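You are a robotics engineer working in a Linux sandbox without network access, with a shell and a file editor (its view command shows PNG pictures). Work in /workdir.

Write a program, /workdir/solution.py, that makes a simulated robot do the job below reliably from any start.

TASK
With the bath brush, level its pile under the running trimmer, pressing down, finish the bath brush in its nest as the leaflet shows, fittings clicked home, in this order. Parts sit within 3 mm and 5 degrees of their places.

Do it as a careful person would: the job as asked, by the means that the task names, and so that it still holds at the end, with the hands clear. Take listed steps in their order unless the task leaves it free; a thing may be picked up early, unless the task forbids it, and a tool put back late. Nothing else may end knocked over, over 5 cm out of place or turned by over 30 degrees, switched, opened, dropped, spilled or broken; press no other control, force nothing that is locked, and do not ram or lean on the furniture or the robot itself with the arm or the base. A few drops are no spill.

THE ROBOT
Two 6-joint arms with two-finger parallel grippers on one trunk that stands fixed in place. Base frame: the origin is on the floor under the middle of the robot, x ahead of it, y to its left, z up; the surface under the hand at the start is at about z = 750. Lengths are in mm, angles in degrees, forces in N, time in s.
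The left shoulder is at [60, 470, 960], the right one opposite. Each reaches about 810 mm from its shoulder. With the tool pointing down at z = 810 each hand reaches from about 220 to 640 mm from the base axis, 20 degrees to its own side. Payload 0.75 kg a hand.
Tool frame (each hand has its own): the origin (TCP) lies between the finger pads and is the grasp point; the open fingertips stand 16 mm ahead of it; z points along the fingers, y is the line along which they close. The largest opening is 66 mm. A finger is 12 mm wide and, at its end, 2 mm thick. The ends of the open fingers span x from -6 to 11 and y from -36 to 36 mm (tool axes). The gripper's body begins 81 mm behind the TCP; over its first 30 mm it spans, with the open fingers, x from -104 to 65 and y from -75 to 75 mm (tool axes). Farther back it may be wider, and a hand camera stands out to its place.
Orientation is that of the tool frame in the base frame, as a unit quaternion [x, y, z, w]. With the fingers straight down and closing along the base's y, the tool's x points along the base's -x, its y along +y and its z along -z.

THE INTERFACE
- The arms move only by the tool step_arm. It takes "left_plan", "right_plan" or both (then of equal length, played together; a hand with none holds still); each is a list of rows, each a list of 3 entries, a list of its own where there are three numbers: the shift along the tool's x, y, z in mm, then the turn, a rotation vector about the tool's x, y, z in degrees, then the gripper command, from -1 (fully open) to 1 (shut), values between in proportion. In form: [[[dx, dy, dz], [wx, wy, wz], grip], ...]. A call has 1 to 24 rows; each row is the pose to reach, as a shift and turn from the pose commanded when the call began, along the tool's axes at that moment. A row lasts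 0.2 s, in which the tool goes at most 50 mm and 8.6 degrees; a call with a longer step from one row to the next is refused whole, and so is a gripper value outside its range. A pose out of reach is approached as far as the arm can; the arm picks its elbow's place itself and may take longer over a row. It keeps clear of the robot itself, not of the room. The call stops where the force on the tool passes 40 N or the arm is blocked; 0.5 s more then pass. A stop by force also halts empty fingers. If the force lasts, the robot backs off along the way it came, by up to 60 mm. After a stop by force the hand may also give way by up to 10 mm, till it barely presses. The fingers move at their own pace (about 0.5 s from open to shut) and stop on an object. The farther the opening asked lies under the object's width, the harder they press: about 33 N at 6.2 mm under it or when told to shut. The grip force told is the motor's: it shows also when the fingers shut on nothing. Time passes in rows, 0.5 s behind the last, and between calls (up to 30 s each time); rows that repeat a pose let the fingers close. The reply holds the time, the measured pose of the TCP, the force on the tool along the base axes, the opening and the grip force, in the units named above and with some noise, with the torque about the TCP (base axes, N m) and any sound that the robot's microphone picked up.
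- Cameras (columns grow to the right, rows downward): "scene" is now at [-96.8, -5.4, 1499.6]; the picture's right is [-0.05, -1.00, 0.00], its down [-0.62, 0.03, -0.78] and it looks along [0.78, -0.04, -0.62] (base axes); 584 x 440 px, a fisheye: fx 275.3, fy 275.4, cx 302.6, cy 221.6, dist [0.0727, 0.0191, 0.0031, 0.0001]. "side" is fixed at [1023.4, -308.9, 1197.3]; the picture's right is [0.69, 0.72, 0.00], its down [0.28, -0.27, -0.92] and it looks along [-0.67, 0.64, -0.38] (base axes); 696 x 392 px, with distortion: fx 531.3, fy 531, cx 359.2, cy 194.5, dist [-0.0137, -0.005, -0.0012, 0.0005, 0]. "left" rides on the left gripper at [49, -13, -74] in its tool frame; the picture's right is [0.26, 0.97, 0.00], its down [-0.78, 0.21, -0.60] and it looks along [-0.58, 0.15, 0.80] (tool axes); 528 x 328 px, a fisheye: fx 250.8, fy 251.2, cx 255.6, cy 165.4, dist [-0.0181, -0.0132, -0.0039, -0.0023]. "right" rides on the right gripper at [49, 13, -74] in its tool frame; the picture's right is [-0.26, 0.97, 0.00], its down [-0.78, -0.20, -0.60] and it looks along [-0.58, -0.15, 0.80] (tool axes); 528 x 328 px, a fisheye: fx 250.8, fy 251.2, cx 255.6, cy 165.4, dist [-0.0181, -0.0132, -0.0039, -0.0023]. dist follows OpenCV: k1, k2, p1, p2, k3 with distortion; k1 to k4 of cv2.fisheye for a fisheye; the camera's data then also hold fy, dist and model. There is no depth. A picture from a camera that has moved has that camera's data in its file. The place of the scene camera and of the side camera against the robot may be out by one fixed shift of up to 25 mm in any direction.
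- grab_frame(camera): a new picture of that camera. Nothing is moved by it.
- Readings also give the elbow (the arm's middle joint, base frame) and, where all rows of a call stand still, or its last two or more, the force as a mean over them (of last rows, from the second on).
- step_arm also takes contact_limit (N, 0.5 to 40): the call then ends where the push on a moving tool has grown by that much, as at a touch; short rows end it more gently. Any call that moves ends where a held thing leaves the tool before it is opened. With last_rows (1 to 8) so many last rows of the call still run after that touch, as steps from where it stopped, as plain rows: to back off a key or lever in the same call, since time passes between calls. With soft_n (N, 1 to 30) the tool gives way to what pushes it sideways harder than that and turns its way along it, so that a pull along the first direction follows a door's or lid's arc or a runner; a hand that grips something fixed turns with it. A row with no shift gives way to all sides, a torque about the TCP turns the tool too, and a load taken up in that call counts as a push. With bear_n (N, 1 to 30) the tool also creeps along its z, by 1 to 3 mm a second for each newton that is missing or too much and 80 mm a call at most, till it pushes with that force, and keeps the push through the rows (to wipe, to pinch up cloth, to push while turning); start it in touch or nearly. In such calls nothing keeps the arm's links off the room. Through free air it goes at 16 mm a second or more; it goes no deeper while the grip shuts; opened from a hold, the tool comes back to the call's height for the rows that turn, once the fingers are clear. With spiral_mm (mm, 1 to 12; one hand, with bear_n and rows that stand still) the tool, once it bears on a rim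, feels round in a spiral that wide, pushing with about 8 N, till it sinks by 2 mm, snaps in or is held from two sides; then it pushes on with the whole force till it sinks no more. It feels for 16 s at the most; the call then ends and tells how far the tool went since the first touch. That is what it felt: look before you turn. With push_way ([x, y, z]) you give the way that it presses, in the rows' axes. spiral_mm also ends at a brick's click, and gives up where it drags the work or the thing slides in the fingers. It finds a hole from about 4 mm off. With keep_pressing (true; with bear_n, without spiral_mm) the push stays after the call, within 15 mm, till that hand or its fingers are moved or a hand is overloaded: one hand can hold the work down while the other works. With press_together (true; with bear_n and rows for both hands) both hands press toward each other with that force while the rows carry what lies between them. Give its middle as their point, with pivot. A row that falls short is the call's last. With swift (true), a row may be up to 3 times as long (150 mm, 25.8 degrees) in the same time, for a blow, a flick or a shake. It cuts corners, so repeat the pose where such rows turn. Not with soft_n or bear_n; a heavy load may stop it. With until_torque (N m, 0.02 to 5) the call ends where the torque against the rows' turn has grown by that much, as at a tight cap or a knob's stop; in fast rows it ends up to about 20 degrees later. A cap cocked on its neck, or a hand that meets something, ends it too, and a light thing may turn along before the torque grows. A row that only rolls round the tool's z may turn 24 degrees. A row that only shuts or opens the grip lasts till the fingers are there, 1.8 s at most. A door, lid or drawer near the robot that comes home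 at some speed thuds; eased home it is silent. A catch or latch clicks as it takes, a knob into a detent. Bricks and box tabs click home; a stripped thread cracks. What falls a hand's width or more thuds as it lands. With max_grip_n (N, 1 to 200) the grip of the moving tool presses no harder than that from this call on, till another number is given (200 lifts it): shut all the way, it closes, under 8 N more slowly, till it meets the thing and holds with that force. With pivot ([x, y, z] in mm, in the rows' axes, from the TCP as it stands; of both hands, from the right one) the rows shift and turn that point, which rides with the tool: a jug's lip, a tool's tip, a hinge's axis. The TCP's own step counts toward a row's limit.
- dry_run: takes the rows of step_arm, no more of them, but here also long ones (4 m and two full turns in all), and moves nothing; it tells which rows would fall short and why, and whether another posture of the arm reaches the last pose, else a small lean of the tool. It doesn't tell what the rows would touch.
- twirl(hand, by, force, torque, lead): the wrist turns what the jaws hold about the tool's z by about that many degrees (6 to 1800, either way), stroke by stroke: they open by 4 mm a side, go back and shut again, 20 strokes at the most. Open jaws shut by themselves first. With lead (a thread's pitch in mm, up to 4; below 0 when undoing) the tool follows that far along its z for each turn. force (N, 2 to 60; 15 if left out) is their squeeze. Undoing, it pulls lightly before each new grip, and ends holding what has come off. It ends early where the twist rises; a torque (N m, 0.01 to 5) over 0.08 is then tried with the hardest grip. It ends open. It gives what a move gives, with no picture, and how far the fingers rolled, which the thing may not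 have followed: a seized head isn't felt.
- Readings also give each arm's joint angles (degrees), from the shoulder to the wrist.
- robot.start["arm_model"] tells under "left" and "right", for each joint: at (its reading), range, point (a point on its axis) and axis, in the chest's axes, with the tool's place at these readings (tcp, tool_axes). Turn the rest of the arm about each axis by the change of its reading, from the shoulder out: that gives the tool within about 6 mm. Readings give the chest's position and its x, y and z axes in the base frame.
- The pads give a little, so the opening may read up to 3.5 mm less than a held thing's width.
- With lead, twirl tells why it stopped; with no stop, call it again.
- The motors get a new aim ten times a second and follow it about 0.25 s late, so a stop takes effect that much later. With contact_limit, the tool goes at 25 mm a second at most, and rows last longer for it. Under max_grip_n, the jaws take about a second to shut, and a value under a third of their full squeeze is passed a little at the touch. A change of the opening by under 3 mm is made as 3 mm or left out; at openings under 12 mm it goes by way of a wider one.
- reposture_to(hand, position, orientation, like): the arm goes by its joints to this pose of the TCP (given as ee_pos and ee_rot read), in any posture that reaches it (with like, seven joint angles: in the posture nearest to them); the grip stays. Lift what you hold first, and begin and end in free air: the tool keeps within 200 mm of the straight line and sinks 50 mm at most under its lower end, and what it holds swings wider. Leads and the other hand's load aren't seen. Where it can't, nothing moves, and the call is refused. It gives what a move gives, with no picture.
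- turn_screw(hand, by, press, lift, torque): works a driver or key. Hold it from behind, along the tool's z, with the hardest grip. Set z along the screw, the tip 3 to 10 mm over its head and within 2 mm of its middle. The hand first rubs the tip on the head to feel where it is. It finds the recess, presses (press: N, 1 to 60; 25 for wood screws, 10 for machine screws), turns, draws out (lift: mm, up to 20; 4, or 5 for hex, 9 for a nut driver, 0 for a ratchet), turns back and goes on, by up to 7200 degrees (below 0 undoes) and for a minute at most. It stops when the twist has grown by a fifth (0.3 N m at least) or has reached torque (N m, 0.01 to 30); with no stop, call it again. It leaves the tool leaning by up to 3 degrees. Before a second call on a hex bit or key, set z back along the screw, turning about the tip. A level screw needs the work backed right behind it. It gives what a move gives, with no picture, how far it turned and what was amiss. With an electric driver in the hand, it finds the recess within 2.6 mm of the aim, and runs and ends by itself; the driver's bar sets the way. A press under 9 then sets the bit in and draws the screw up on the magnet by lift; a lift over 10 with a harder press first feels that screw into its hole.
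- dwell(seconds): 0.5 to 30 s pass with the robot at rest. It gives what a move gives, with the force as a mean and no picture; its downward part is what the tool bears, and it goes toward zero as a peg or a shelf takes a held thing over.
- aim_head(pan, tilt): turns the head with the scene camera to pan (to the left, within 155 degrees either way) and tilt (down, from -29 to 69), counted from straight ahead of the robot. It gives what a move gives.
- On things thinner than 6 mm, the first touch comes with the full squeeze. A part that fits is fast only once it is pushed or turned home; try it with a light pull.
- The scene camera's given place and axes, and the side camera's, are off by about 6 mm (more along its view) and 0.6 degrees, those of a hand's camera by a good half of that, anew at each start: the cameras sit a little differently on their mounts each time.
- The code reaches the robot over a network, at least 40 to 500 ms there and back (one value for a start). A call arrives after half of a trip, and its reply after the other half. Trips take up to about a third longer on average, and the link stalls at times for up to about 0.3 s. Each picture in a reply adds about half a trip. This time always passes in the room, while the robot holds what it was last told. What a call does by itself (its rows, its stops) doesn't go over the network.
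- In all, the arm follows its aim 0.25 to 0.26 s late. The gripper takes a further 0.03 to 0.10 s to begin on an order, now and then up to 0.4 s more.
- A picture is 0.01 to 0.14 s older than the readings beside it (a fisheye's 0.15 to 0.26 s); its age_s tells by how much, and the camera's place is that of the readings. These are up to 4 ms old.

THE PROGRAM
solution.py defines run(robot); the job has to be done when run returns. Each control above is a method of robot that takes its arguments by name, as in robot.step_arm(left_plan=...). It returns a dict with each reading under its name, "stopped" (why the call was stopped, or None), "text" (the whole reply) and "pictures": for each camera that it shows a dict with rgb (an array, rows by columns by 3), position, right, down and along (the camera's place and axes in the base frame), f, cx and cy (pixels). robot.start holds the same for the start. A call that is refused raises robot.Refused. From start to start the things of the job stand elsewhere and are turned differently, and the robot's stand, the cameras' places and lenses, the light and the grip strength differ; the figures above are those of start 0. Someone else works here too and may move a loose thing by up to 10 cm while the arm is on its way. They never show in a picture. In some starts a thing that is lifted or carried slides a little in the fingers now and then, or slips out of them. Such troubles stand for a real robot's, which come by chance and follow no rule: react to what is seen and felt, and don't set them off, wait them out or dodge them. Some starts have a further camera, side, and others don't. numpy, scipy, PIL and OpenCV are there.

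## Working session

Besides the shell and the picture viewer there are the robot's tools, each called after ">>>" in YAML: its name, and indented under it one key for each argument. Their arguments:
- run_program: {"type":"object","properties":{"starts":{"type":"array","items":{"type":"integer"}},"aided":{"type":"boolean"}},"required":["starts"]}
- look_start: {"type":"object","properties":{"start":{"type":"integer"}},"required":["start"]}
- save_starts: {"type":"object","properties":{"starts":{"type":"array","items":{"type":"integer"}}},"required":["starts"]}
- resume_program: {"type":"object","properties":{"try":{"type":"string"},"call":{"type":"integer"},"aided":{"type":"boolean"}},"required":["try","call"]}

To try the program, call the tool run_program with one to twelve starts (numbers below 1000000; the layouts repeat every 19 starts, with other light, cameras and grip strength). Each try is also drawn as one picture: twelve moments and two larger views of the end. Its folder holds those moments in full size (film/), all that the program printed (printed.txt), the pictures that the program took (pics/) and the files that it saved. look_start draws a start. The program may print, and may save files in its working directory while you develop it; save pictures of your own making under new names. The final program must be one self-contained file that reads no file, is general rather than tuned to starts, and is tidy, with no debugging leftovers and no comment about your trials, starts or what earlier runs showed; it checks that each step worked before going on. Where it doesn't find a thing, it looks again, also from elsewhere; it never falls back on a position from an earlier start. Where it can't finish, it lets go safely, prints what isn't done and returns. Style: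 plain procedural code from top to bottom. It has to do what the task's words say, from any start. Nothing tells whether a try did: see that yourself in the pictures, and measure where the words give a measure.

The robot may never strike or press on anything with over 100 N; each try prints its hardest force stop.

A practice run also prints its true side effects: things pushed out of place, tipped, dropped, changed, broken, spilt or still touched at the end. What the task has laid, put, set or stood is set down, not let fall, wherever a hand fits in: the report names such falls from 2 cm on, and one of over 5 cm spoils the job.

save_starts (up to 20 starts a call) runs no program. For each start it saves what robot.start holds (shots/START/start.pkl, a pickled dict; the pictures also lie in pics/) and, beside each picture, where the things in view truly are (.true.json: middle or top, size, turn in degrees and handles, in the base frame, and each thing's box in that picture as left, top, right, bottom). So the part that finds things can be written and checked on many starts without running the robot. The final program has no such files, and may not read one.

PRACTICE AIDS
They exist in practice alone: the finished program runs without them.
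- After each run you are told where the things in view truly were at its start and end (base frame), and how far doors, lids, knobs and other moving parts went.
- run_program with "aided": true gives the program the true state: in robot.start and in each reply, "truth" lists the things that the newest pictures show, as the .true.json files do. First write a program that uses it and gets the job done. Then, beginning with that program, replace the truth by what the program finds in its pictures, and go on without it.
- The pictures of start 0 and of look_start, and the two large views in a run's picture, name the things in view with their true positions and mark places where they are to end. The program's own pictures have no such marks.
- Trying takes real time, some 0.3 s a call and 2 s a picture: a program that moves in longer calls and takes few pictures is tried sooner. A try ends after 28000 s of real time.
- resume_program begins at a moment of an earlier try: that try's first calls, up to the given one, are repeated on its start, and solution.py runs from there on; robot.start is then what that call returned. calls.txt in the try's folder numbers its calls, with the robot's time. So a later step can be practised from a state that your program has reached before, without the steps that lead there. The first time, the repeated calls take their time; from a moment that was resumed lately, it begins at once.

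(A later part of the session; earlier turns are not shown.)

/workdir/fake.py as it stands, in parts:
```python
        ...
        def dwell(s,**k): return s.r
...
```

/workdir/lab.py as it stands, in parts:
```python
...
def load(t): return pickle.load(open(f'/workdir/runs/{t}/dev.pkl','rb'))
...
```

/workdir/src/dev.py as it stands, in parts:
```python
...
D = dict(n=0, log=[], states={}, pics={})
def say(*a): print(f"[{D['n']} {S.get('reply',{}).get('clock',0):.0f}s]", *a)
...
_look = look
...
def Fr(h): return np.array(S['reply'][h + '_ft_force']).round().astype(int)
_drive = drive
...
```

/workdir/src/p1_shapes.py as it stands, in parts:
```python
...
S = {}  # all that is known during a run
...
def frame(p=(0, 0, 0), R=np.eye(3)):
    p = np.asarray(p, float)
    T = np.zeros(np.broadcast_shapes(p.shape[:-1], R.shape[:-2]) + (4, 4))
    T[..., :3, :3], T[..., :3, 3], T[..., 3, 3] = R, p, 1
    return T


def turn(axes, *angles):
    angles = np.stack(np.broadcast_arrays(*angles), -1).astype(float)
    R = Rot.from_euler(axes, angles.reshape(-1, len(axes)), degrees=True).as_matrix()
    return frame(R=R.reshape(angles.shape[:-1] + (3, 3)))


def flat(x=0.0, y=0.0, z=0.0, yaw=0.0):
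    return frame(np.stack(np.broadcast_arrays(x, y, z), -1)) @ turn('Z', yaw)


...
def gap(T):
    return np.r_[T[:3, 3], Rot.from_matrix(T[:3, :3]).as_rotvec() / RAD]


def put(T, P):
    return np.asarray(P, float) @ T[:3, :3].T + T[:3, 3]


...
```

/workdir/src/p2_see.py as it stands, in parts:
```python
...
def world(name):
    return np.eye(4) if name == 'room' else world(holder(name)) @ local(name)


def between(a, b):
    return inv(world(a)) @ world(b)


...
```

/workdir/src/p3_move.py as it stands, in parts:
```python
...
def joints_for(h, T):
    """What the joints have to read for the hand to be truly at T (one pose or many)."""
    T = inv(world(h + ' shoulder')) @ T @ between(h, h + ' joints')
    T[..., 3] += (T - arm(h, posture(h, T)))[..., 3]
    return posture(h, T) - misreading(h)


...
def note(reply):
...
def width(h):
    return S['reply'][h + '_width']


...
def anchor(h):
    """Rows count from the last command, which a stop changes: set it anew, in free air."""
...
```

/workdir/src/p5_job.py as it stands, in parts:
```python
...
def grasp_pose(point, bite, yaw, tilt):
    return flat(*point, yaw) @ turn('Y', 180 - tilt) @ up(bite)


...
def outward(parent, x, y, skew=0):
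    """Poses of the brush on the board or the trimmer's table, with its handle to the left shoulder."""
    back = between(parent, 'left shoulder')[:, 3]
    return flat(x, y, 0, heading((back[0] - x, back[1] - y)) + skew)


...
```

```bash
cd /workdir && python - <<'E'
import pickle
d=pickle.load(open('runs/045_start247/dev.pkl','rb'))
seen={}
for e in d['log']:
    if e[1]!='drive' and 'truth' in e[3]:
        for t in e[3]['truth']:
            seen.setdefault(t['name'],t)
for k,t in seen.items(): print({a:b for a,b in t.items() if a not in('box',)})
E
cat pile.py
```

```text
{'name': 'bath brush', 'centre': [465.0, 252.0, 789.0], 'size': [238.0, 84.0, 46.0], 'yaw': -89.0, 'tilt': 0, 'foot_top_z': [766.0, 812.0]}
{'name': 'work board', 'centre': [414.0, 163.0, 762.0], 'size': [460.0, 220.0, 24.0], 'yaw': -89.0, 'tilt': 0, 'foot_top_z': [750.0, 774.0]}
{'name': 'wooden grip', 'centre': [362.0, 17.0, 771.0], 'size': [84.0, 24.0, 11.0], 'yaw': -89.0, 'tilt': 0, 'foot_top_z': [766.0, 777.0]}
{'name': 'brass rivet', 'centre': [431.0, 69.0, 780.0], 'size': [12.0, 12.0, 28.0], 'yaw': -89.0, 'tilt': 0, 'foot_top_z': [766.0, 794.0]}
{'name': 'red thumb pad', 'centre': [486.0, 69.0, 776.0], 'size': [20.0, 20.0, 20.0], 'yaw': -89.0, 'tilt': 0, 'foot_top_z': [766.0, 786.0]}
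{'name': 'steel eyelet', 'centre': [487.0, 19.0, 777.0], 'size': [18.0, 18.0, 23.0], 'yaw': -89.0, 'tilt': 0, 'foot_top_z': [766.0, 789.0]}
{'name': 'white hanging loop', 'centre': [487.0, -31.0, 784.0], 'size': [23.0, 12.0, 36.0], 'yaw': -89.0, 'tilt': 0, 'foot_top_z': [766.0, 802.0]}
{'name': 'rough brush', 'centre': [646.0, 331.0, 911.0], 'size': [84.0, 84.0, 46.0], 'yaw': 60.0, 'tilt': 0, 'foot_top_z': [888.0, 934.0]}
{'name': 'trimmed brush', 'centre': [637.0, 516.0, 869.0], 'size': [84.0, 84.0, 34.0], 'yaw': 21.0, 'tilt': 0, 'foot_top_z': [852.0, 886.0]}
{'name': 'clamp screw', 'centre': [772.0, 363.0, 1052.0], 'handles': [[763.0, 361.0, 1052.0]], 'moves': 'turns', 'axis': [-0.98, -0.2, 0.0], 'pivot': [763.0, 361.0, 1052.0], 'now': 180.0, 'shut_open': [0.0, 180.0]}
{'name': 'fibre wad', 'centre': [583.0, 38.0, 754.0], 'corners': [[602.0, 40.0, 753.0], [574.0, 53.0, 753.0], [564.0, 36.0, 754.0], [591.0, 23.0, 754.0]], 'top_z': 761.0}
{'name': 'matted fibre clump', 'centre': [631.0, 11.0, 757.0], 'size': [54.0, 36.0, 15.0], 'yaw': -90.0, 'tilt': 0, 'foot_top_z': [750.0, 765.0]}
{'name': 'dark fibre wad', 'centre': [885.0, 164.0, 1001.0], 'corners': [[901.0, 191.0, 998.0], [874.0, 187.0, 999.0], [867.0, 142.0, 998.0], [905.0, 141.0, 1003.0]], 'top_z': 1021.0}
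{'name': 'sanding drum', 'centre': [935.0, 206.0, 1044.0], 'moves': 'turns', 'axis': [-0.03, 1.0, 0.0], 'pivot': [935.0, 206.0, 1044.0], 'now': 340944.2, 'shut_open': [0.0, 360.0]}
{'name': 'trimmer head', 'centre': [943.0, 301.0, 1062.0], 'moves': 'slides', 'axis': [0.0, 0.0, 1.0], 'now': -0.0, 'shut_open': [-6.0, 10.0]}
"""pile.py run calls... : upright zoom on the brush's head"""
exec(open('lab.py').read())
from PIL import Image
ims=[]
for a in sys.argv[1:]:
    if '_' in a: d=load(a); continue
    n=int(a); state(d,n if n in d['states'] else n-1); p=dict(d['pics'][n]); p['dist']=[float(k) for k in p['dist']]
    cam=[e[2]['camera'] for e in d['log'] if e[0]==n and e[1]=='grab_frame'][0]+' camera'
    C=world(cam); c=put(world('brush'),(0,0,25)); w=c-C[:3,3]; w/=norm(w); r=np.cross(w,(0,0,1)); r/=norm(r); u=np.cross(r,w)
    x,y=np.meshgrid(np.linspace(-110,110,480),np.linspace(66,-66,288))
    uv=project(p,put(inv(C),c+x[...,None]*r+y[...,None]*u))
    im=cv2.remap(np.array(p['rgb']),np.float32(uv),None,cv2.INTER_CUBIC); im=(255*(im/255.)**0.65).astype(np.uint8)
    cv2.putText(im,str(n),(5,20),0,.7,(255,255,0),2); ims.append(im)
while len(ims)%3: ims.append(ims[0]*0)
Image.fromarray(np.vstack([np.hstack(ims[i:i+3]) for i in range(0,len(ims),3)])).save('/tmp/m.jpg',quality=90)
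```

```bash
cd /workdir && ls runs/045_start253 runs/045_start253/film | head -80 | tr '\n' ' '; python - <<'E'
import pickle,numpy as np
for r,lo,hi in(('250',100,108),('253',96,106),('247',99,108)):
    d=pickle.load(open(f'runs/045_start{r}/dev.pkl','rb'))
    print(r)
    for e in d['log']:
        if e[1]=='step_arm' and lo<=e[0]<=hi:
            R=e[3]; B=[t for t in R.get('truth',[]) if t['name']=='bath brush']; H=[t for t in R.get('truth',[]) if t['name']=='trimmer head']; Dm=[t for t in R.get('truth',[]) if t['name']=='sanding drum']
            print(e[0],R['clock'],R['left_ft_force'],R['left_moment'],R['left_finger_force'],B and (B[0]['centre'],B[0]['yaw'],B[0]['size'],B[0]['foot_top_z']),H and H[0]['now'],Dm and round(Dm[0]['now']/R['clock']))
E
```

```text
runs/045_start253: calls.txt dev.pkl film film.png fit022.jpg fit023.jpg fit024.jpg fit026.jpg fit028.jpg fit031.jpg fit033.jpg fit036.jpg fit038.jpg fit041.jpg fit043.jpg fit045.jpg fit048.jpg fit050.jpg fit052.jpg fit054.jpg fit056.jpg fit058.jpg fit060.jpg fit063.jpg fit065.jpg fit067.jpg fit069.jpg fit071.jpg fit074.jpg fit080.jpg fit083.jpg fit085.jpg fit087.jpg fit090.jpg fit091.jpg pics printed.txt solution.py  runs/045_start253/film: 00_0s.png 01_14s.png 02_25s.png 03_39s.png 04_54s.png 05_67s.png 06_81s.png 07_93s.png 08_109s.png 09_133s.png 10_151s.png 11_166s.png 250
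100 132.2 [-8.5, 2.4, 2.7] [-0.03, -0.18, -0.03] 26.8 ([759.0, 123.0, 1013.0], 154.0, [238.0, 84.0, 46.0], [990.0, 1036.0]) [] []
101 133.7 [-7.6, 2.0, 4.0] [-0.02, -0.23, -0.08] 26.7 ([765.0, 122.0, 1013.0], 154.0, [238.0, 84.0, 46.0], [990.0, 1036.0]) [] 3040
102 135.3 [-8.5, 1.5, 5.5] [-0.11, -0.04, -0.02] 27.3 ([770.0, 122.0, 1013.0], 154.0, [238.0, 84.0, 46.0], [990.0, 1036.0]) -0.0 3038
103 136.9 [-8.5, 1.4, 7.7] [-0.12, -0.15, 0.0] 27.0 ([777.0, 121.0, 1013.0], 154.0, [238.0, 84.0, 46.0], [990.0, 1036.0]) -0.0 3036
104 138.5 [-8.7, 1.1, 8.5] [-0.15, -0.21, -0.06] 26.8 ([784.0, 120.0, 1013.0], 154.0, [238.0, 84.0, 46.0], [990.0, 1036.0]) -0.0 3034
105 139.9 [-8.5, 1.2, 8.8] [-0.13, -0.24, -0.07] 27.0 ([790.0, 121.0, 1013.0], 154.0, [238.0, 84.0, 46.0], [990.0, 1036.0]) -0.0 3033
106 141.3 [-7.9, 1.4, 8.8] [-0.16, -0.13, -0.07] 27.6 ([797.0, 122.0, 1013.0], 154.0, [238.0, 84.0, 46.0], [990.0, 1036.0]) -0.0 3031
107 142.5 [2.7, -2.5, 0.3] [0.15, 0.15, 0.06] 27.4 ([798.0, 118.0, 1013.0], 153.0, [238.0, 84.0, 46.0], [990.0, 1036.0]) -0.0 3028
253
96 149.5 [-10.3, 4.7, 4.1] [-0.09, -0.32, -0.1] 33.4 ([822.0, 124.0, 1013.0], 155.0, [238.0, 84.0, 46.0], [990.0, 1036.0]) [] 3022
97 151.2 [-9.9, 2.3, 7.4] [-0.06, -0.22, -0.06] 33.1 ([828.0, 123.0, 1013.0], 155.0, [238.0, 84.0, 46.0], [990.0, 1036.0]) [] 3022
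98 153.0 [-10.6, 2.9, 8.4] [-0.13, -0.17, -0.06] 33.1 ([834.0, 122.0, 1013.0], 155.0, [238.0, 84.0, 46.0], [990.0, 1036.0]) [] 3020
99 154.7 [-10.5, 1.1, 7.7] [-0.21, -0.21, -0.11] 33.2 ([840.0, 123.0, 1013.0], 156.0, [238.0, 84.0, 46.0], [990.0, 1036.0]) [] 3019
100 156.5 [-9.8, 3.9, 8.0] [-0.08, -0.21, -0.08] 33.0 ([847.0, 123.0, 1013.0], 154.0, [238.0, 84.0, 46.0], [990.0, 1036.0]) [] 3017
101 158.3 [-10.0, 3.5, 8.2] [-0.04, -0.21, -0.08] 33.2 ([851.0, 121.0, 1013.0], 152.0, [238.0, 84.0, 46.0], [990.0, 1036.0]) -0.0 3015
102 160.3 [9.4, -3.9, 3.2] [-0.01, -0.07, 0.01] 33.2 ([842.0, 128.0, 1013.0], 153.0, [238.0, 84.0, 46.0], [990.0, 1036.0]) -0.0 []
103 162.0 [-10.3, 5.7, 8.5] [-0.02, -0.3, 0.0] 32.6 ([848.0, 126.0, 1013.0], 154.0, [238.0, 84.0, 46.0], [990.0, 1036.0]) -0.0 []
104 163.8 [-8.0, 3.7, 8.2] [-0.02, 0.02, -0.05] 32.9 ([849.0, 124.0, 1013.0], 152.0, [238.0, 84.0, 46.0], [990.0, 1036.0]) -0.0 3011
105 165.7 [-2.1, 0.9, 0.0] [-0.11, -0.11, -0.05] 32.6 ([853.0, 123.0, 1013.0], 152.0, [238.0, 84.0, 46.0], [990.0, 1036.0]) -0.0 3009
247
99 132.0 [-9.5, 0.9, 8.8] [0.13, 0.06, -0.08] 27.6 ([821.0, 212.0, 1013.0], 161.0, [238.0, 84.0, 46.0], [990.0, 1036.0]) [] 3040
100 133.6 [-9.6, 1.3, 8.8] [-0.07, -0.16, -0.09] 26.9 ([828.0, 212.0, 1013.0], 161.0, [238.0, 84.0, 46.0], [990.0, 1036.0]) [] 3038
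101 135.2 [-8.6, 1.5, 8.3] [0.15, 0.07, -0.02] 26.4 ([834.0, 212.0, 1013.0], 161.0, [238.0, 84.0, 46.0], [990.0, 1036.0]) -0.0 3036
102 136.8 [-9.1, 2.5, 8.2] [0.18, -0.07, 0.03] 26.7 ([841.0, 213.0, 1013.0], 161.0, [238.0, 84.0, 46.0], [990.0, 1036.0]) -0.0 3033
103 138.3 [-9.0, 1.5, 8.3] [0.16, 0.01, -0.03] 27.0 ([847.0, 213.0, 1013.0], 161.0, [238.0, 84.0, 46.0], [990.0, 1036.0]) -0.0 3034
104 140.3 [-10.8, 0.7, 7.2] [0.13, -0.24, -0.03] 27.8 ([855.0, 213.0, 1013.0], 161.0, [238.0, 84.0, 46.0], [990.0, 1036.0]) -0.0 3031
105 142.3 [-9.2, 1.2, 7.4] [-0.13, -0.35, -0.08] 27.6 ([863.0, 215.0, 1013.0], 161.0, [238.0, 84.0, 46.0], [990.0, 1036.0]) -0.0 3029
106 143.9 [-12.5, 2.3, 6.2] [-0.04, -0.34, -0.07] 27.2 ([870.0, 214.0, 1013.0], 161.0, [238.0, 84.0, 46.0], [990.0, 1036.0]) -0.0 3027
107 145.5 [-11.4, 1.2, 7.9] [0.0, -0.24, -0.02] 27.3 ([876.0, 213.0, 1013.0], 162.0, [238.0, 84.0, 46.0], [990.0, 1036.0]) -0.0 3025
108 147.1 [-13.0, 2.6, 7.8] [0.02, -0.18, 0.07] 26.9 ([883.0, 213.0, 1013.0], 162.0, [238.0, 84.0, 46.0], [990.0, 1036.0]) -0.0 3023
```

```bash
cd /workdir && grep -n "grab_frame" runs/045_start247/calls.txt | head -60 | awk -F: '{print $2}' | awk '{printf "%s%s ", $1, ($0 ~ /right/ ? "r" : "l")}'; echo; grep -h -i "hardest" runs/045_start25[03]/*.txt | head; grep TEXT runs/045_start25[0236]/printed.txt | cut -c1-420
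```

```text
2l 4l 6l 8l 10l 12l 14l 16l 18l 20l 22l 23l 24l 26l 28l 31l 33l 36l 38l 41l 43l 45l 48l 50l 52l 54l 56l 58l 60l 63l 66l 68l 70l 72l 76l 82l 85l 87l 89l 92l 93l 111l 117l 118l 121l 125l 127l 130l 136l 139l 141l 143l 146l 148l 151l 153l 155l 158l 160l 162l 
runs/045_start250/printed.txt:[107 141s]    TEXT stopped in row 3 (left hand): the force on the tool passed its limit at 40 N (the readings are from after the stop); the commanded pose is now the measured one
runs/045_start252/printed.txt:[105 152s]    TEXT heard: thud
runs/045_start252/printed.txt:[108 158s]    TEXT the left forearm leant on something, up to 13 N
runs/045_start252/printed.txt:[109 159s]    TEXT the left forearm leant on something, up to 15 N
runs/045_start252/printed.txt:[110 161s]    TEXT the left forearm leant on something, up to 18 N | stopped in row 5 (left hand): the force on the tool passed its limit at 40 N (the readings are from after the stop); the commanded pose is now the measured one
runs/045_start253/printed.txt:[105 164s]    TEXT stopped in row 5 (left hand): the force on the tool passed its limit at 40 N (the readings are from after the stop); the commanded pose is now the measured one
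runs/045_start256/printed.txt:[107 153s]    TEXT stopped in row 4 (left hand): the force on the tool passed its limit at 40 N (the readings are from after the stop); the commanded pose is now the measured one
```

```bash
cd /workdir && python pile.py 045_start247 93 111 118 130 141 155 && sed -n 90,95p runs/045_start247/calls.txt | cut -c1-150
```

```text
90 120.5 s step_arm
91 121.7 s step_arm
92 121.8 s grab_frame
93 122.0 s grab_frame
94 124.3 s step_arm
95 125.7 s step_arm
```

View /tmp/m.jpg

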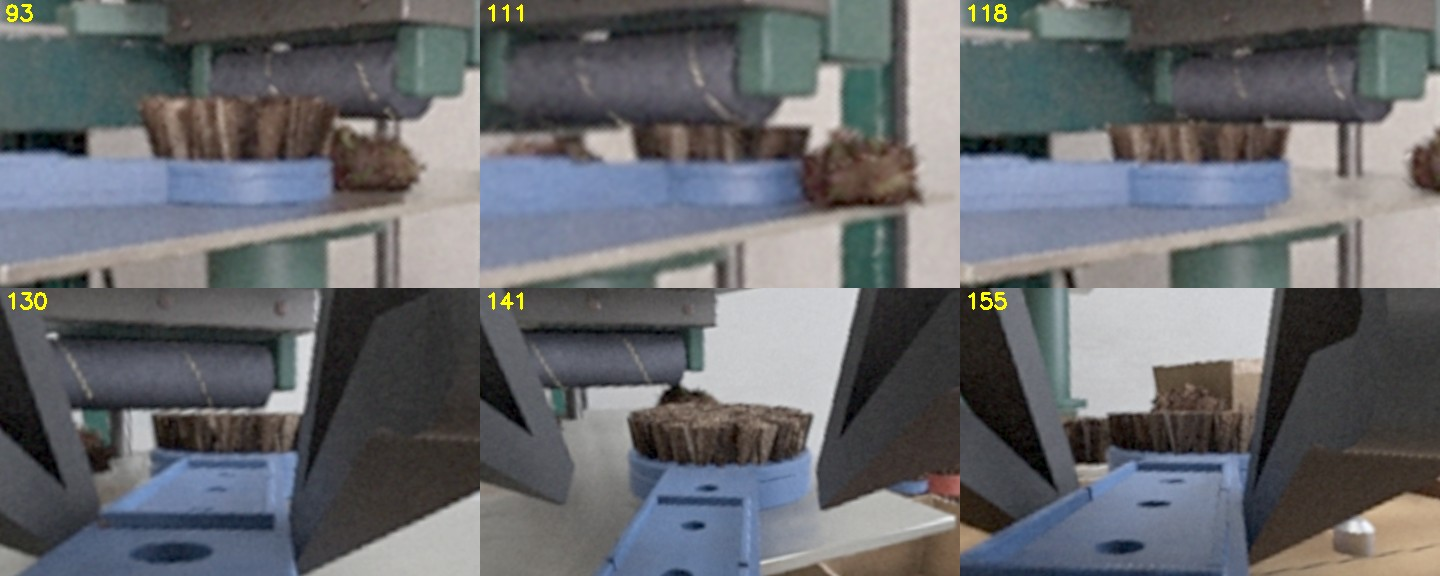

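```bash
cd /workdir && cat > wd.py <<'E'
import pickle,sys,glob,numpy as np
for r in sorted(glob.glob(f'runs/{sys.argv[1]}*')):
    d=pickle.load(open(r+'/dev.pkl','rb')); drum=None; best=None; wads=[]
    for e in d['log']:
        if e[1]=='drive': continue
        T=e[3].get('truth',[])
        for t in T:
            if t['name']=='sanding drum': drum=np.array(t['centre'])
        if drum is None: continue
        w=[(np.array(t['centre'])-drum)[:2].astype(int).tolist() for t in T if ('wad' in t['name'] or 'clump' in t['name']) and t['centre'][2]>985]
        B=[t for t in T if t['name']=='bath brush' and t['centre'][2]>1005]
        if B:
            y=np.radians(B[0]['yaw']); p=(np.array(B[0]['centre'])-drum)[:2]-77*np.array([np.cos(y),np.sin(y)])
            if best is None or p[0]>best[0][0]-0.5 and p[0]<-10: best=(p.round(),e[0],w if w else wads,B[0]['yaw'])
        if w: wads=w
    print(r[5:],best, 'end',wads)
E
python wd.py 045
```

```text
045_start247 (array([-15., -18.]), 103, [[-11, 49]], 161.0) end [[-10, 53]]
045_start248 (array([-13., -40.]), 103, [[-103, 81], [10, 38]], 144.0) end [[-95, 87]]
045_start249 (array([-12., -26.]), 113, [[-106, 87], [-39, 72]], 146.0) end [[-96, 96], [-39, 72]]
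045_start250 (array([-18., -24.]), 107, [[-101, 67]], 153.0) end [[-101, 67]]
045_start252 (array([-11., -13.]), 106, [[16, 47]], 148.0) end [[17, 53]]
045_start253 (array([-14., -20.]), 105, [[-157, -55], [-28, 88]], 152.0) end [[-157, -55], [-28, 88]]
045_start254 None end []
045_start256 (array([-15., -24.]), 107, [[-113, 84], [-23, 55]], 150.0) end [[-113, 84], [-23, 55]]
045_start257 None end []
045_start261 (array([-10., -22.]), 107, [[-87, 81], [-19, 77]], 146.0) end [[-87, 81], [-19, 77]]
045_start262 (array([-15., -33.]), 103, [[-106, 76]], 149.0) end [[-106, 76]]
045_start264 (array([-13., -25.]), 102, [[-75, 68]], 146.0) end [[-58, 83]]
```

```bash
cd /workdir && cat > y1.py <<'E'
def thead():
    L = {t['name']: t for t in D.get('truth', [])}
    if 'sanding drum' in L: D['drum'] = L['sanding drum']
    B = L['bath brush']; p = put(flat(*B['centre'], B['yaw']), (-77, 0, -23))
    return put(inv(flat(*D['drum']['centre'][:2], 990)), p), B
def go(x0, x1, G, down, dip, roll):
    a, b = outward('trimmer', x0, -12.), outward('trimmer', x1, -12.)
    P = frame(G[:3, 3]); Gr = P @ turn('X', roll) @ inv(P) @ G @ turn('Y', dip)
    way = (world('trimmer') @ (b - a) @ G)[:2, 3]
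    q = joints_for('left', world('trimmer') @ b @ Gr)
    return _drive('left', q, 0.15, np.r_[0.18 * (down + 1.5) * way / (norm(way) + 1), -down], learn=0.3 * np.eye(6)[0])
def probe(G, down, dip, roll, upto=4):
    go(-42, -36, G, down, dip, roll); go(-36, -30, G, down, dip, roll)
    x = -30; off = x - thead()[0][0]; out = []
    while x < upto:
        ok = go(x, x + 3, G, down, dip, roll); x += 3
        p, B = thead(); out.append(f"{p[0]:.0f}" + ('^%d' % (B['foot_top_z'][1] - 1036) if B['foot_top_z'][1] != 1036 else ''))
        if not ok: out.append('STOP'); anchor('left')
        if not ok or x - off - p[0] > 3.5: break
    say('PROBE', down, dip, roll, ' '.join(out), 'y', p[1].round(), 't', B['tilt'], Fr('left'), S['reply']['left_moment'], width('left'), 'z', between('trimmer', 'left')[2, 3].round(1))
    go(x, -42, G, down, dip, roll)
def trial(robot):
    note(robot.dwell(seconds=0.5)); _look('right'); _look('left'); note(robot.dwell(seconds=0.5))
    D['drum'] = dict(centre=[935., 109., 1044.]); _look('right'); note(robot.dwell(seconds=0.5))
    say(thead()[0], D['drum']['centre'], gap(between('brush', 'left') @ turn('Y', 180)))
    G = grasp_pose((between('brush', 'left')[0, 3], 0, 11), 0, 180, 84)
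    go(-76, -58, G, 8, 3.5, 0); go(-58, -42, G, 8, 3.5, 0)
    for v in ((8, 4, 0), (8, 4, 3), (8, 4, -3), (3, 4, 0), (8, 8, 0), (3, 8, 0), (14, 10, 0), (8, 4, 0), (8, 0, 0)):
        probe(G, *v)
E
python build.py y1.py 045_start253 91; cat build.py | head -30
```

```text
"""build.py [final | trial.py | -] [try call]"""
import sys,glob,pickle,base64
a=sys.argv[1:]
s=''.join(open(f).read() for f in sorted(glob.glob('/workdir/src/p[0-9]*.py')))
if a[:1]==['final']: s=s.rstrip()+'\n'
else:
    s+='\n'+open('/workdir/src/dev.py').read()
    if a and a[0]!='-': s+=open(a[0]).read()
    if len(a)>2: s+=f"\nCALL={a[2]}\nSTATE={base64.b64encode(pickle.load(open(f'/workdir/runs/{a[1]}/dev.pkl','rb'))['states'][int(a[2])])!r}\n"
compile(s,'solution.py','exec'); open('/workdir/solution.py','w').write(s)
```

>>> resume_program:
  try: "045_start253"
  call: 91
  aided: true

```text
start 253: the program ran to its end; ended at 360 s after 114 calls; force stops 7, the hardest at 56 N; side effects: bath brush is still touched; picture: runs/046_start253/film.png
truly, at the start (base frame, mm): bath brush middle [445.0, 157.0, 789.0], turned -89.0 degrees; work board middle [394.0, 68.0, 762.0], turned -89.0 degrees; wooden grip middle [341.0, -77.0, 771.0], turned -89.0 degrees; brass rivet middle [410.0, -26.0, 780.0], turned -89.0 degrees; brass rivet middle [411.0, -76.0, 780.0], turned -89.0 degrees; brass rivet middle [411.0, -126.0, 780.0], turned -89.0 degrees; red thumb pad middle [465.0, -26.0, 776.0], turned -89.0 degrees; steel eyelet middle [466.0, -76.0, 777.0], turned -89.0 degrees; white hanging loop middle [466.0, -126.0, 784.0], turned -89.0 degrees; rough brush middle [646.0, 231.0, 911.0], turned 60.0 degrees; fibre wad middle [583.0, -62.0, 754.0]; rough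 brush middle [644.0, 230.0, 865.0], turned 10.0 degrees; fibre wad middle [593.0, -13.0, 754.0]; rough brush middle [598.0, 105.0, 773.0], turned 0.0 degrees; matted fibre clump middle [631.0, -89.0, 757.0], turned -90.0 degrees; rough brush middle [642.0, 229.0, 819.0], turned -40.0 degrees
truly, at the end (base frame, mm): bath brush middle [812.0, 139.0, 1017.0], turned 156.0 degrees; work board middle [394.0, 68.0, 762.0], turned -89.0 degrees; wooden grip middle [341.0, -77.0, 771.0], turned -89.0 degrees; brass rivet middle [410.0, -26.0, 780.0], turned -89.0 degrees; brass rivet middle [411.0, -76.0, 780.0], turned -89.0 degrees; brass rivet middle [411.0, -126.0, 780.0], turned -89.0 degrees; red thumb pad middle [465.0, -26.0, 776.0], turned -89.0 degrees; steel eyelet middle [466.0, -76.0, 777.0], turned -89.0 degrees; white hanging loop middle [466.0, -126.0, 784.0], turned -89.0 degrees; clamp screw middle [772.0, 263.0, 1052.0], turned to 180.0 degrees (shut 0.0, open 180.0); rough brush middle [646.0, 231.0, 911.0], turned 60.0 degrees; dark fibre wad middle [778.0, 52.0, 1001.0]; rough brush middle [644.0, 230.0, 865.0], turned 10.0 degrees; dark fibre wad middle [907.0, 195.0, 1000.0]; rough brush middle [642.0, 229.0, 819.0], turned -40.0 degrees; rough brush middle [639.0, 228.0, 773.0], turned -90.0 degrees
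truly, parts that move: clamp screw turns from 0 (shut) to 180 (open) degrees: 180 at the start, 180 to 180 on the way, 180 at the end; trimmer head slides from -6 (shut) to 10 (open) mm: -0 at the start, -0.1 to -0 on the way, -0.1 at the end; sanding drum turns from 0 (shut) to 360 (open) degrees: 382877 at the start, 382877 to 1.01198e+06 on the way, 1.01198e+06 at the end
```

```bash
cd /workdir && grep -v "drive\|TEXT stopped" runs/046_start253/printed.txt | cut -c1-200 | head -30
```

```text
[97 145s] [-74.8 -13.8   0. ] [935.0, 109.0, 1044.0] [ 188.9   -0.3   12.3 -120.9   -0.2 -132.9]
[113 176s] PROBE 8 4 0 -30 -27 -24 -21 -18 -16 -16 -12 -10 -6 -3 -6 y -19.0 t 0 [-12   4   7] [-0.05, -0.21, -0.02] 33.6 z 7.5
[127 203s] PROBE 8 4 3 -36^5 -33^3 -29^4 -26^4 -24^3 -21^3 -18^3 -14^4 -12^3 -9^3 -15^3 y -14.0 t 2 [-6  2  7] [0.2, -0.11, 0.08] 33.6 z 5.9
[142 232s] PROBE 8 4 -3 -44^3 -39^4 -37^4 -34^3 -31^3 -27^3 -25^4 -22^3 -19^3 -16^3 -13^3 -10^3 y -11.0 t 2 [-8  3  7] [-0.32, 0.01, -0.09] 33.6 z 5.2
[157 260s] PROBE 3 4 0 -41^1 -39 -36 -32 -29^1 -26 -24 -21 -18 -15 -13 -10 y -9.0 t 0 [-14   6   2] [-0.1, -0.27, -0.05] 33.6 z 4.7
[172 289s] PROBE 8 8 0 -42 -39 -36 -32 -30 -27 -24 -21 -19 -14 -10 -9 y -7.0 t 0 [-13   4   6] [-0.18, -0.25, -0.04] 33.6 z 4.2
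[187 323s] PROBE 3 8 0 -42 -39 -36 -32 -29 -26 -23 -21 -18 -15 -11 -8 y -8.0 t 0 [-11   7   2] [0.12, 0.35, -0.01] 33.6 z 4.1
[194 338s] PROBE 14 10 0 -45 -43 -43 STOP y -12.0 t 0 [-1  1  1] [0.34, 0.58, 0.19] 33.6 z 4.2
[199 349s] PROBE 8 4 0 -47^4 STOP y 5.0 t 1 [-7  4 -3] [-0.07, 0.1, -0.01] 33.6 z 3.8
[204 358s] PROBE 8 0 0 -52^8 STOP y 1.0 t 2 [-7  2  0] [0.28, 0.61, -0.36] 33.6 z 3.5
                                                                                                                                                                                                        
```

```bash
cd /workdir && for r in 247 248 249 264 252 256 261 262 250; do echo $r $(grep "sliding_grasp" runs/045_start$r/printed.txt | sed -n 2p | cut -d'>' -f2) $(grep "look r" runs/045_start$r/printed.txt | awk '{print $1}' | tr -d '[' | head -6| tr '\n' ' ') :: $(grep "> slide" runs/045_start$r/printed.txt | sed -E 's/.*TRUE \[ *([-0-9]+)\..*/\1/' | awk '$1>-35' | tr '\n' ' '); done
```

```text
247 sliding_grasp (38, -19) 189.0 78 24 66 68 93 111 118 :: [77 103s] > slide True [-142. -37.] 48.0 [-140.7 -38.2 -0.6] [-11 4 -1] 33.7 [78 105s] > slide True [-124. -36.] 48.0 [-124.2 -38. -0.6] [-12 4 0] 33.7 [79 107s] > slide True [-107. -36.] 48.0 [-106.7 -37. -0.3] [-13 4 1] 33.7 [80 109s] > slide True [-91. -32.] 48.0 [-90. -33.6 0.2] [-13 5 -1] 33.7 -34 -28 -21 -15 -7 1 8 14 21 27 35 5 -22
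248 sliding_grasp (38, -19) 189.0 86 24 65 67 91 109 116 :: -32 -26 -18 -15 -13 -13 -5 2 8 15 23 -5 -32
249 sliding_grasp (38, -19) 189.0 86 24 69 71 97 118 126 :: -33 -24 -18 -16 -15 -17 -20 -12 -13 -12 -6 -9 -3 1 -29
264 sliding_grasp (38, -19) 189.0 86 24 26 28 31 33 35 :: -34 -28 -20 -17 -13 -6 2 8 17 27 33 2 -23
252 sliding_grasp (36, 42) 189.0 90 24 26 28 31 33 36 :: [78 114s] > slide True [-107. 34.] 68.0 [-107.9 31.9 -1.3] [-10 9 -1] 33.7 [79 115s] > slide True [-108. 17.] 68.0 [-107.8 15.7 -1.1] [-11 9 0] 33.7 [80 117s] > slide True [-108. -0.] 68.0 [-109.9 -2.9 -1.3] [-12 7 1] 33.7 [81 120s] > slide True [-93. -5.] 68.0 [-90.8 -2.3 -1. ] [-15 7 1] 33.7 [82 122s] > slide True [-76. -9.] 68.0 [-74. -5.5 -1.3] [-14 10 0] 33.7 [96 138s] > slide True [-69. -10.] 88.3 [-67.9 -9. -0. ] [-10 6 2] 33.5 [97 140s] > slide True [-63. -11.] 88.1 [-61.6 -10.8 -1.5] [-11 7 2] 33.5 [98 141s] > slide True [-56. -12.] 87.9 [-56.6 -12.3 -1.7] [-12 7 2] 33.5 [99 143s] > slide True [-49. -11.] 87.7 [-49.6 -12.9 -1.8] [-12 7 2] 33.5 [100 145s] > slide True [-43. -11.] 87.5 [-42.8 -12.2 -1.8] [-13 5 4] 33.5 -30 -23 -19 -15 -11 -13 -7 -3 [110 162s] > slide RAISED Trouble('the brush is held up on the trimmer')
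256 sliding_grasp (38, -19) 183.0 80 24 66 68 92 :: -29 -22 -18 -15 -8 -7 -7 [107 154s] > slide RAISED Trouble('the brush is held up on the trimmer')
261 sliding_grasp (38, -19) 183.0 86 24 67 69 93 :: -34 -27 -20 -19 -17 -11 -8 [107 182s] > slide RAISED Trouble('the brush is held up on the trimmer')
262 sliding_grasp (38, -19) 183.0 84 24 65 67 91 :: -34 -26 -21 -19 -17 [103 135s] > slide RAISED Trouble('the brush is held up on the trimmer')
250 sliding_grasp (38, -19) 189.0 84 24 68 70 97 :: [80 106s] > slide True [-142. -37.] 46.0 [-140.8 -35.1 -0.7] [-10 5 -1] 33.8 [81 108s] > slide True [-124. -36.] 46.0 [-124.2 -35.2 -1.1] [-10 4 0] 33.8 [82 110s] > slide True [-107. -36.] 46.0 [-105.9 -34.4 -1.3] [-10 4 0] 33.8 -32 -26 -19 [107 142s] > slide RAISED Trouble('the brush is held up on the trimmer')
```

```bash
cd /workdir && for r in 248 249 264; do echo $r $(grep -E "look r|> stroke" runs/045_start$r/printed.txt | awk '{print $1 ($4=="stroke"?"S":"")}' | tr -d '[' | awk '$1+0>80 && $1+0<170' | tr '\n' ' '); done; python pile.py 045_start248 109 116 045_start249 118 126
```

```text
248 91 109 116 119S
249 97 118 126 129S
264 91 109 116 119S 161 163 168
```

View /tmp/m.jpg

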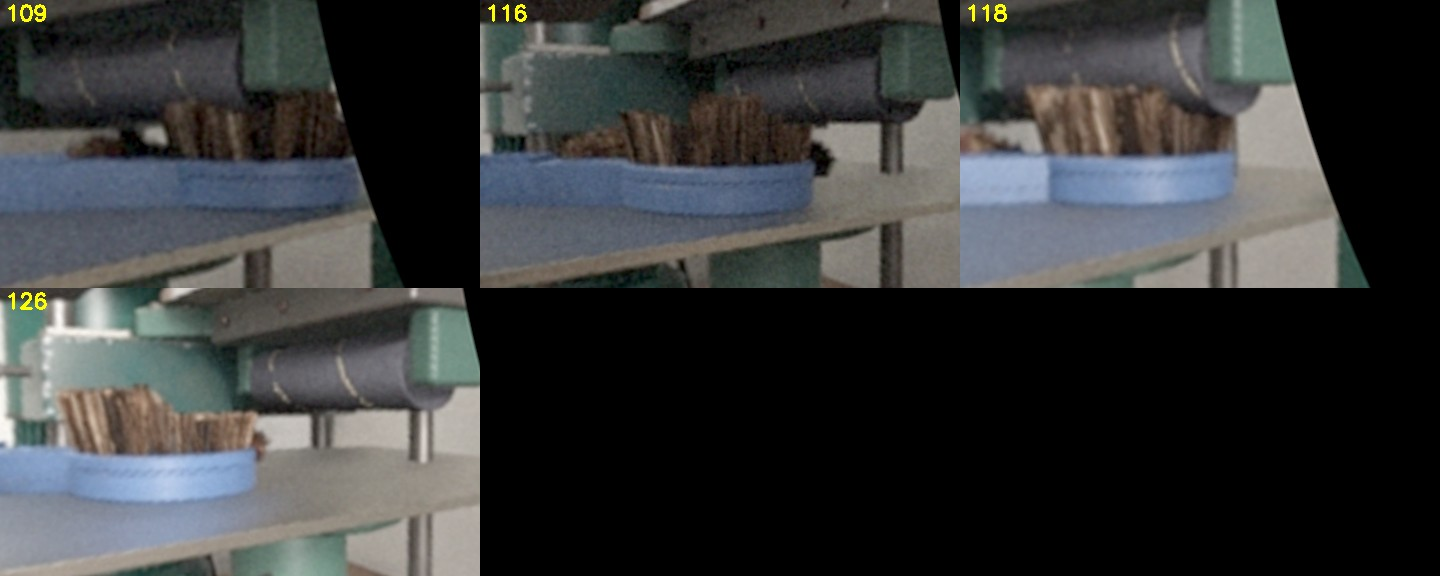

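```bash
cd /workdir && cat > st.py <<'E'
import pickle,sys,numpy as np
from scipy.spatial.transform import Rotation as Rot
np.set_printoptions(precision=1,suppress=True,linewidth=200)
d=pickle.load(open(f'runs/{sys.argv[1]}/dev.pkl','rb')); lo,hi=map(int,sys.argv[2:4]); p0=None
f=lambda a,k=1:' '.join(f'{x:.{k}f}' for x in a)
for e in d['log']:
    if e[1]in('step_arm','dwell') and lo<=e[0]<=hi:
        R=e[3]; B=[t for t in R.get('truth',[]) if t['name']=='bath brush'][0]
        M=Rot.from_quat(R['left_ee_rot']).as_matrix(); p=np.array(R['left_ee_pos']); c=np.array(B['centre'])
        if p0 is None: p0,c0=p,c
        print(e[0],'|',f(p-p0),'|',f([np.degrees(np.arctan2(M[1,2],M[0,2])),np.degrees(np.arcsin(M[2,2])),np.degrees(np.arcsin(M[2,1]))]),'|',f(c-c0,0),B['yaw'],'|',f(R['left_ft_force'],0),'|',f(R['left_moment'],2),'|',R['left_width'])
E
python st.py 046_start253 101 113; python st.py 046_start253 122 127
```

```text
101 | 0.0 0.0 0.0 | -24.3 -11.1 -1.5 | 0 0 0 155.0 | -9 2 10 | -0.39 -0.15 -0.08 | 33.2
102 | 3.5 0.0 -0.2 | -24.2 -10.7 -1.5 | 4 0 0 155.0 | -10 2 9 | -0.04 -0.15 -0.04 | 33.2
103 | 6.0 0.1 -0.3 | -24.1 -11.0 -1.5 | 7 0 0 155.0 | -10 3 8 | -0.21 -0.36 -0.12 | 33.2
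104 | 9.2 0.2 -0.3 | -24.2 -11.1 -1.4 | 10 0 0 155.0 | -10 3 8 | 0.01 0.01 -0.04 | 33.2
105 | 12.2 0.5 -0.2 | -24.2 -11.1 -1.4 | 13 0 0 155.0 | -10 3 9 | -0.23 -0.16 -0.10 | 33.2
106 | 16.1 1.0 -0.2 | -23.7 -11.0 -1.3 | 16 0 0 155.0 | -5 2 10 | 0.09 0.08 -0.01 | 33.2
107 | 18.1 0.6 -0.5 | -23.7 -11.2 -1.2 | 19 -3 0 154.0 | -11 3 8 | 0.08 -0.26 -0.01 | 33.2
108 | 21.8 0.3 -1.0 | -23.4 -11.0 -1.3 | 20 -5 0 152.0 | -10 4 9 | 0.09 -0.03 -0.01 | 33.6
109 | 24.0 0.2 -1.0 | -23.3 -11.3 -1.2 | 23 -5 0 153.0 | -11 4 7 | 0.06 -0.29 0.02 | 33.6
110 | 26.4 0.3 -1.1 | -23.1 -11.0 -1.2 | 25 -4 0 153.0 | -12 6 7 | -0.05 -0.27 -0.04 | 33.6
111 | 29.6 -0.3 -1.0 | -23.1 -11.1 -1.3 | 29 -4 0 153.0 | -10 3 10 | 0.12 0.07 -0.02 | 33.6
112 | 32.7 -0.3 -1.0 | -22.9 -11.2 -1.2 | 32 -4 0 153.0 | -11 2 9 | 0.02 -0.15 -0.01 | 33.6
113 | 35.1 0.2 -2.7 | -22.9 -11.4 -1.4 | 29 0 0 154.0 | -12 4 7 | -0.05 -0.21 -0.02 | 33.6
122 | 0.0 0.0 0.0 | -23.5 -11.3 -3.6 | 0 0 0 155.0 | -10 6 8 | 0.01 -0.43 -0.06 | 33.6
123 | 2.2 0.0 -0.1 | -23.7 -11.2 -3.6 | 3 0 0 155.0 | -8 2 8 | 0.34 0.12 0.02 | 33.6
124 | 5.7 -0.6 0.0 | -23.3 -11.2 -4.2 | 7 1 0 156.0 | -11 2 8 | 0.23 -0.09 0.04 | 33.6
125 | 8.1 -0.7 -0.1 | -23.4 -11.1 -3.6 | 9 0 0 156.0 | -10 2 8 | 0.32 0.12 0.04 | 33.6
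126 | 10.8 -1.7 0.0 | -23.2 -11.4 -3.5 | 12 0 0 156.0 | -9 5 7 | -0.01 -0.43 -0.05 | 33.6
127 | 13.3 -2.1 -1.8 | -23.2 -11.2 -3.7 | 7 0 0 154.0 | -6 2 7 | 0.20 -0.11 0.08 | 33.6
```

```bash
cd /workdir && python - <<'E'
s=open('y1.py').read()
head=s[:s.index('def probe')]
head=head.replace("def go(x0, x1, G, down, dip, roll):","def go(x0, x1, G, down, dip, roll=0, speed=0.15, y=-10.):").replace("x0, -12.","x0, y").replace("x1, -12.","x1, y").replace("q, 0.15, np.r_","q, speed, np.r_")
head+='''def begin(robot):
    D['drum'] = dict(centre=[935., 109., 1044.]); _look('right'); note(robot.dwell(seconds=0.5))
    return grasp_pose((between('brush', 'left')[0, 3], 0, 11), 0, 180, 84)
def st():
    p, B = thead(); h = between('trimmer', 'left')
    return f"{p[0]:.0f},{p[1]:.0f}" + ('^%d' % (B['foot_top_z'][1] - 1036) if B['foot_top_z'][1] != 1036 else '') + f"/{h[2,3]:.1f}"
'''
open('yh.py','w').write(head)
open('y2.py','w').write(head+'''def trial(robot):
    G = begin(robot)
    for a, b in ((-76, -58), (-58, -42), (-42, -30), (-30, -22)): go(a, b, G, 5, 4)
    out = []
    for x in np.arange(-22, 12, 1.5):
        note(robot.dwell(seconds=2.5))
        ok = go(x, x + 1.5, G, 5, 4); out.append(f"{x + 1.5:.0f}:" + st())
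        if not ok: out.append('STOP'); break
    say('R', ' '.join(out))
''')
E
python build.py y2.py 045_start253 91
```

```text
(no output)
```

>>> resume_program:
  try: "045_start253"
  call: 91
  aided: true

```text
start 253: the program ran to its end; ended at 265 s after 52 calls; force stops 0; side effects: bath brush is still touched; picture: runs/047_start253/film.png
truly, at the start (base frame, mm): bath brush middle [445.0, 157.0, 789.0], turned -89.0 degrees; work board middle [394.0, 68.0, 762.0], turned -89.0 degrees; wooden grip middle [341.0, -77.0, 771.0], turned -89.0 degrees; brass rivet middle [410.0, -26.0, 780.0], turned -89.0 degrees; brass rivet middle [411.0, -76.0, 780.0], turned -89.0 degrees; brass rivet middle [411.0, -126.0, 780.0], turned -89.0 degrees; red thumb pad middle [465.0, -26.0, 776.0], turned -89.0 degrees; steel eyelet middle [466.0, -76.0, 777.0], turned -89.0 degrees; white hanging loop middle [466.0, -126.0, 784.0], turned -89.0 degrees; rough brush middle [646.0, 231.0, 911.0], turned 60.0 degrees; fibre wad middle [583.0, -62.0, 754.0]; rough brush middle [644.0, 230.0, 865.0], turned 10.0 degrees; fibre wad middle [593.0, -13.0, 754.0]; rough brush middle [598.0, 105.0, 773.0], turned 0.0 degrees; matted fibre clump middle [631.0, -89.0, 757.0], turned -90.0 degrees; rough brush middle [642.0, 229.0, 819.0], turned -40.0 degrees
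truly, at the end (base frame, mm): bath brush middle [854.0, 128.0, 1013.0], turned 153.0 degrees; work board middle [394.0, 68.0, 762.0], turned -89.0 degrees; wooden grip middle [341.0, -77.0, 771.0], turned -89.0 degrees; brass rivet middle [410.0, -26.0, 780.0], turned -89.0 degrees; brass rivet middle [411.0, -76.0, 780.0], turned -89.0 degrees; brass rivet middle [411.0, -126.0, 780.0], turned -89.0 degrees; red thumb pad middle [465.0, -26.0, 776.0], turned -89.0 degrees; steel eyelet middle [466.0, -76.0, 777.0], turned -89.0 degrees; white hanging loop middle [466.0, -126.0, 784.0], turned -89.0 degrees; clamp screw middle [772.0, 263.0, 1052.0], turned to 180.0 degrees (shut 0.0, open 180.0); dark fibre wad middle [778.0, 52.0, 1001.0]; dark fibre wad middle [907.0, 195.0, 1000.0]; rough brush middle [646.0, 231.0, 911.0], turned 60.0 degrees; rough brush middle [644.0, 230.0, 865.0], turned 10.0 degrees; sanding drum middle [935.0, 107.0, 1044.0], turned to 785817.7 degrees (shut 0.0, open 360.0); trimmer head middle [943.0, 201.0, 1062.0], slid to -0.0 (shut -6.0, open 10.0)
truly, parts that move: clamp screw turns from 0 (shut) to 180 (open) degrees: 180 at the start, 180 to 180 on the way, 180 at the end; sanding drum turns from 0 (shut) to 360 (open) degrees: 443731 at the start, 443731 to 785818 on the way, 785818 at the end; trimmer head slides from -6 (shut) to 10 (open) mm: -0 at the start, -0 to -0 on the way, -0 at the end
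```

```bash
cd /workdir && cat > lr.sh <<'E'
d=$(ls -d runs/* | tail -1); echo $d; grep -E "\] R |Error|Trouble|leant|Traceback" $d/printed.txt | cut -c1-${1:-900}
E
bash lr.sh
```

```text
runs/047_start253
[143 265s] R -20:-23,-14/10.4 -19:-22,-14/10.3 -18:-21,-17/10.5 -16:-19,-17/10.5 -14:-19,-22/10.3 -13:-17,-22/10.2 -12:-17,-20/9.5 -10:-19,-22/9.1 -8:-18,-19/9.1 -7:-15,-17/8.9 -6:-13,-17/8.9 -4:-11,-17/8.9 -2:-9,-16/8.8 -1:-14,-17/7.5 0:-13,-17/7.2 2:-12,-16/7.3 4:-10,-16/7.2 5:-9,-16/7.2 6:-7,-16/7.2 8:-9,-18/6.7 10:-7,-15/6.6 11:-14,-14/5.7 12:-12,-14/5.7
```

```bash
cd /workdir && cat yh.py > y2.py && cat >> y2.py <<'E'
def trial(robot):
    G = begin(robot)
    for y in (-52., -10.):
        go(-76, -70, G, 0.5, 4, y=-30.); go(-76, -70, G, 0.5, 4, y=y)
        for a, b in ((-76, -58), (-58, -42), (-42, -30)): go(a, b, G, 5, 4, y=y)
        out = []
        for x in np.arange(-30, 16, 3):
            ok = go(x, x + 3, G, 5, 4, y=y); out.append(f"{x + 3:.0f}:" + st())
            if not ok: out.append('STOP'); anchor('left'); break
        say('R', ' '.join(out))
        go(x, -30, G, 2, 4, y=y); go(-30, -70, G, 2, 4, y=y); _look('right')
E
python build.py y2.py 045_start253 91
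```

```text
(no output)
```

>>> resume_program:
  try: "045_start253"
  call: 91
  aided: true

```text
start 253: the program ran to its end; ended at 238 s after 51 calls; force stops 0; side effects: wad bench was pushed out of place; wad bench was pushed out of place; wad carton was pushed out of place; picture: runs/048_start253/film.png
truly, at the start (base frame, mm): bath brush middle [445.0, 157.0, 789.0], turned -89.0 degrees; work board middle [394.0, 68.0, 762.0], turned -89.0 degrees; wooden grip middle [341.0, -77.0, 771.0], turned -89.0 degrees; brass rivet middle [410.0, -26.0, 780.0], turned -89.0 degrees; brass rivet middle [411.0, -76.0, 780.0], turned -89.0 degrees; brass rivet middle [411.0, -126.0, 780.0], turned -89.0 degrees; red thumb pad middle [465.0, -26.0, 776.0], turned -89.0 degrees; steel eyelet middle [466.0, -76.0, 777.0], turned -89.0 degrees; white hanging loop middle [466.0, -126.0, 784.0], turned -89.0 degrees; rough brush middle [646.0, 231.0, 911.0], turned 60.0 degrees; fibre wad middle [583.0, -62.0, 754.0]; rough brush middle [644.0, 230.0, 865.0], turned 10.0 degrees; fibre wad middle [593.0, -13.0, 754.0]; rough brush middle [598.0, 105.0, 773.0], turned 0.0 degrees; matted fibre clump middle [631.0, -89.0, 757.0], turned -90.0 degrees; rough brush middle [642.0, 229.0, 819.0], turned -40.0 degrees
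truly, at the end (base frame, mm): bath brush middle [679.0, -70.0, 784.0], turned -127.0 degrees; work board middle [394.0, 68.0, 762.0], turned -89.0 degrees; wooden grip middle [341.0, -77.0, 771.0], turned -89.0 degrees; brass rivet middle [410.0, -26.0, 780.0], turned -89.0 degrees; brass rivet middle [411.0, -76.0, 780.0], turned -89.0 degrees; brass rivet middle [411.0, -126.0, 780.0], turned -89.0 degrees; red thumb pad middle [465.0, -26.0, 776.0], turned -89.0 degrees; steel eyelet middle [466.0, -76.0, 777.0], turned -89.0 degrees; white hanging loop middle [466.0, -126.0, 784.0], turned -89.0 degrees; rough brush middle [646.0, 231.0, 911.0], turned 60.0 degrees; clamp screw middle [772.0, 263.0, 1052.0], turned to 180.0 degrees (shut 0.0, open 180.0); dark fibre wad middle [776.0, 47.0, 1001.0]; rough brush middle [644.0, 230.0, 865.0], turned 10.0 degrees; rough brush middle [642.0, 229.0, 819.0], turned -40.0 degrees; dark fibre wad middle [907.0, 195.0, 1000.0]; matted fibre clump middle [736.0, -107.0, 774.0], turned -90.0 degrees
truly, parts that move: clamp screw turns from 0 (shut) to 180 (open) degrees: 180 at the start, 180 to 180 on the way, 180 at the end; sanding drum turns from 0 (shut) to 360 (open) degrees: 455914 at the start, 455914 to 695991 on the way, 695991 at the end; trimmer head slides from -6 (shut) to 10 (open) mm: -0 at the start, -0 to -0 on the way, -0 at the end
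```

```bash
cd /workdir && bash lr.sh
```

```text
runs/048_start253
[114 181s] R -27:-43,-81/10.3 -24:-42,-83/10.2 -21:-41,-87/10.2 -18:-41,-90/9.8 -15:-40,-91/9.9 -12:-40,-93/10.0 -9:-39,-94/9.9 -6:-39,-97/9.8 -3:-37,-99/10.0 0:-36,-101/10.0 3:-35,-103/10.0 6:-32,-104/10.4 9:-30,-105^1/10.4 12:-28,-107^1/10.2 15:-28,-107^1/9.9 18:-29,-106/9.9
[139 230s] R -27:-210,-116^-208/16.2 -24:-210,-116^-208/15.8 -21:-210,-116^-208/15.6 -18:-210,-116^-208/16.1 -15:-210,-116^-208/15.3 -12:-210,-116^-208/15.3 -9:-210,-116^-208/15.7 -6:-210,-116^-208/14.4 -3:-210,-116^-208/15.3 0:-210,-116^-208/15.8 3:-210,-116^-208/15.3 6:-210,-116^-208/15.2 9:-210,-116^-208/15.6 12:-210,-116^-208/15.4 15:-210,-116^-208/15.9 18:-210,-116^-208/14.7
```

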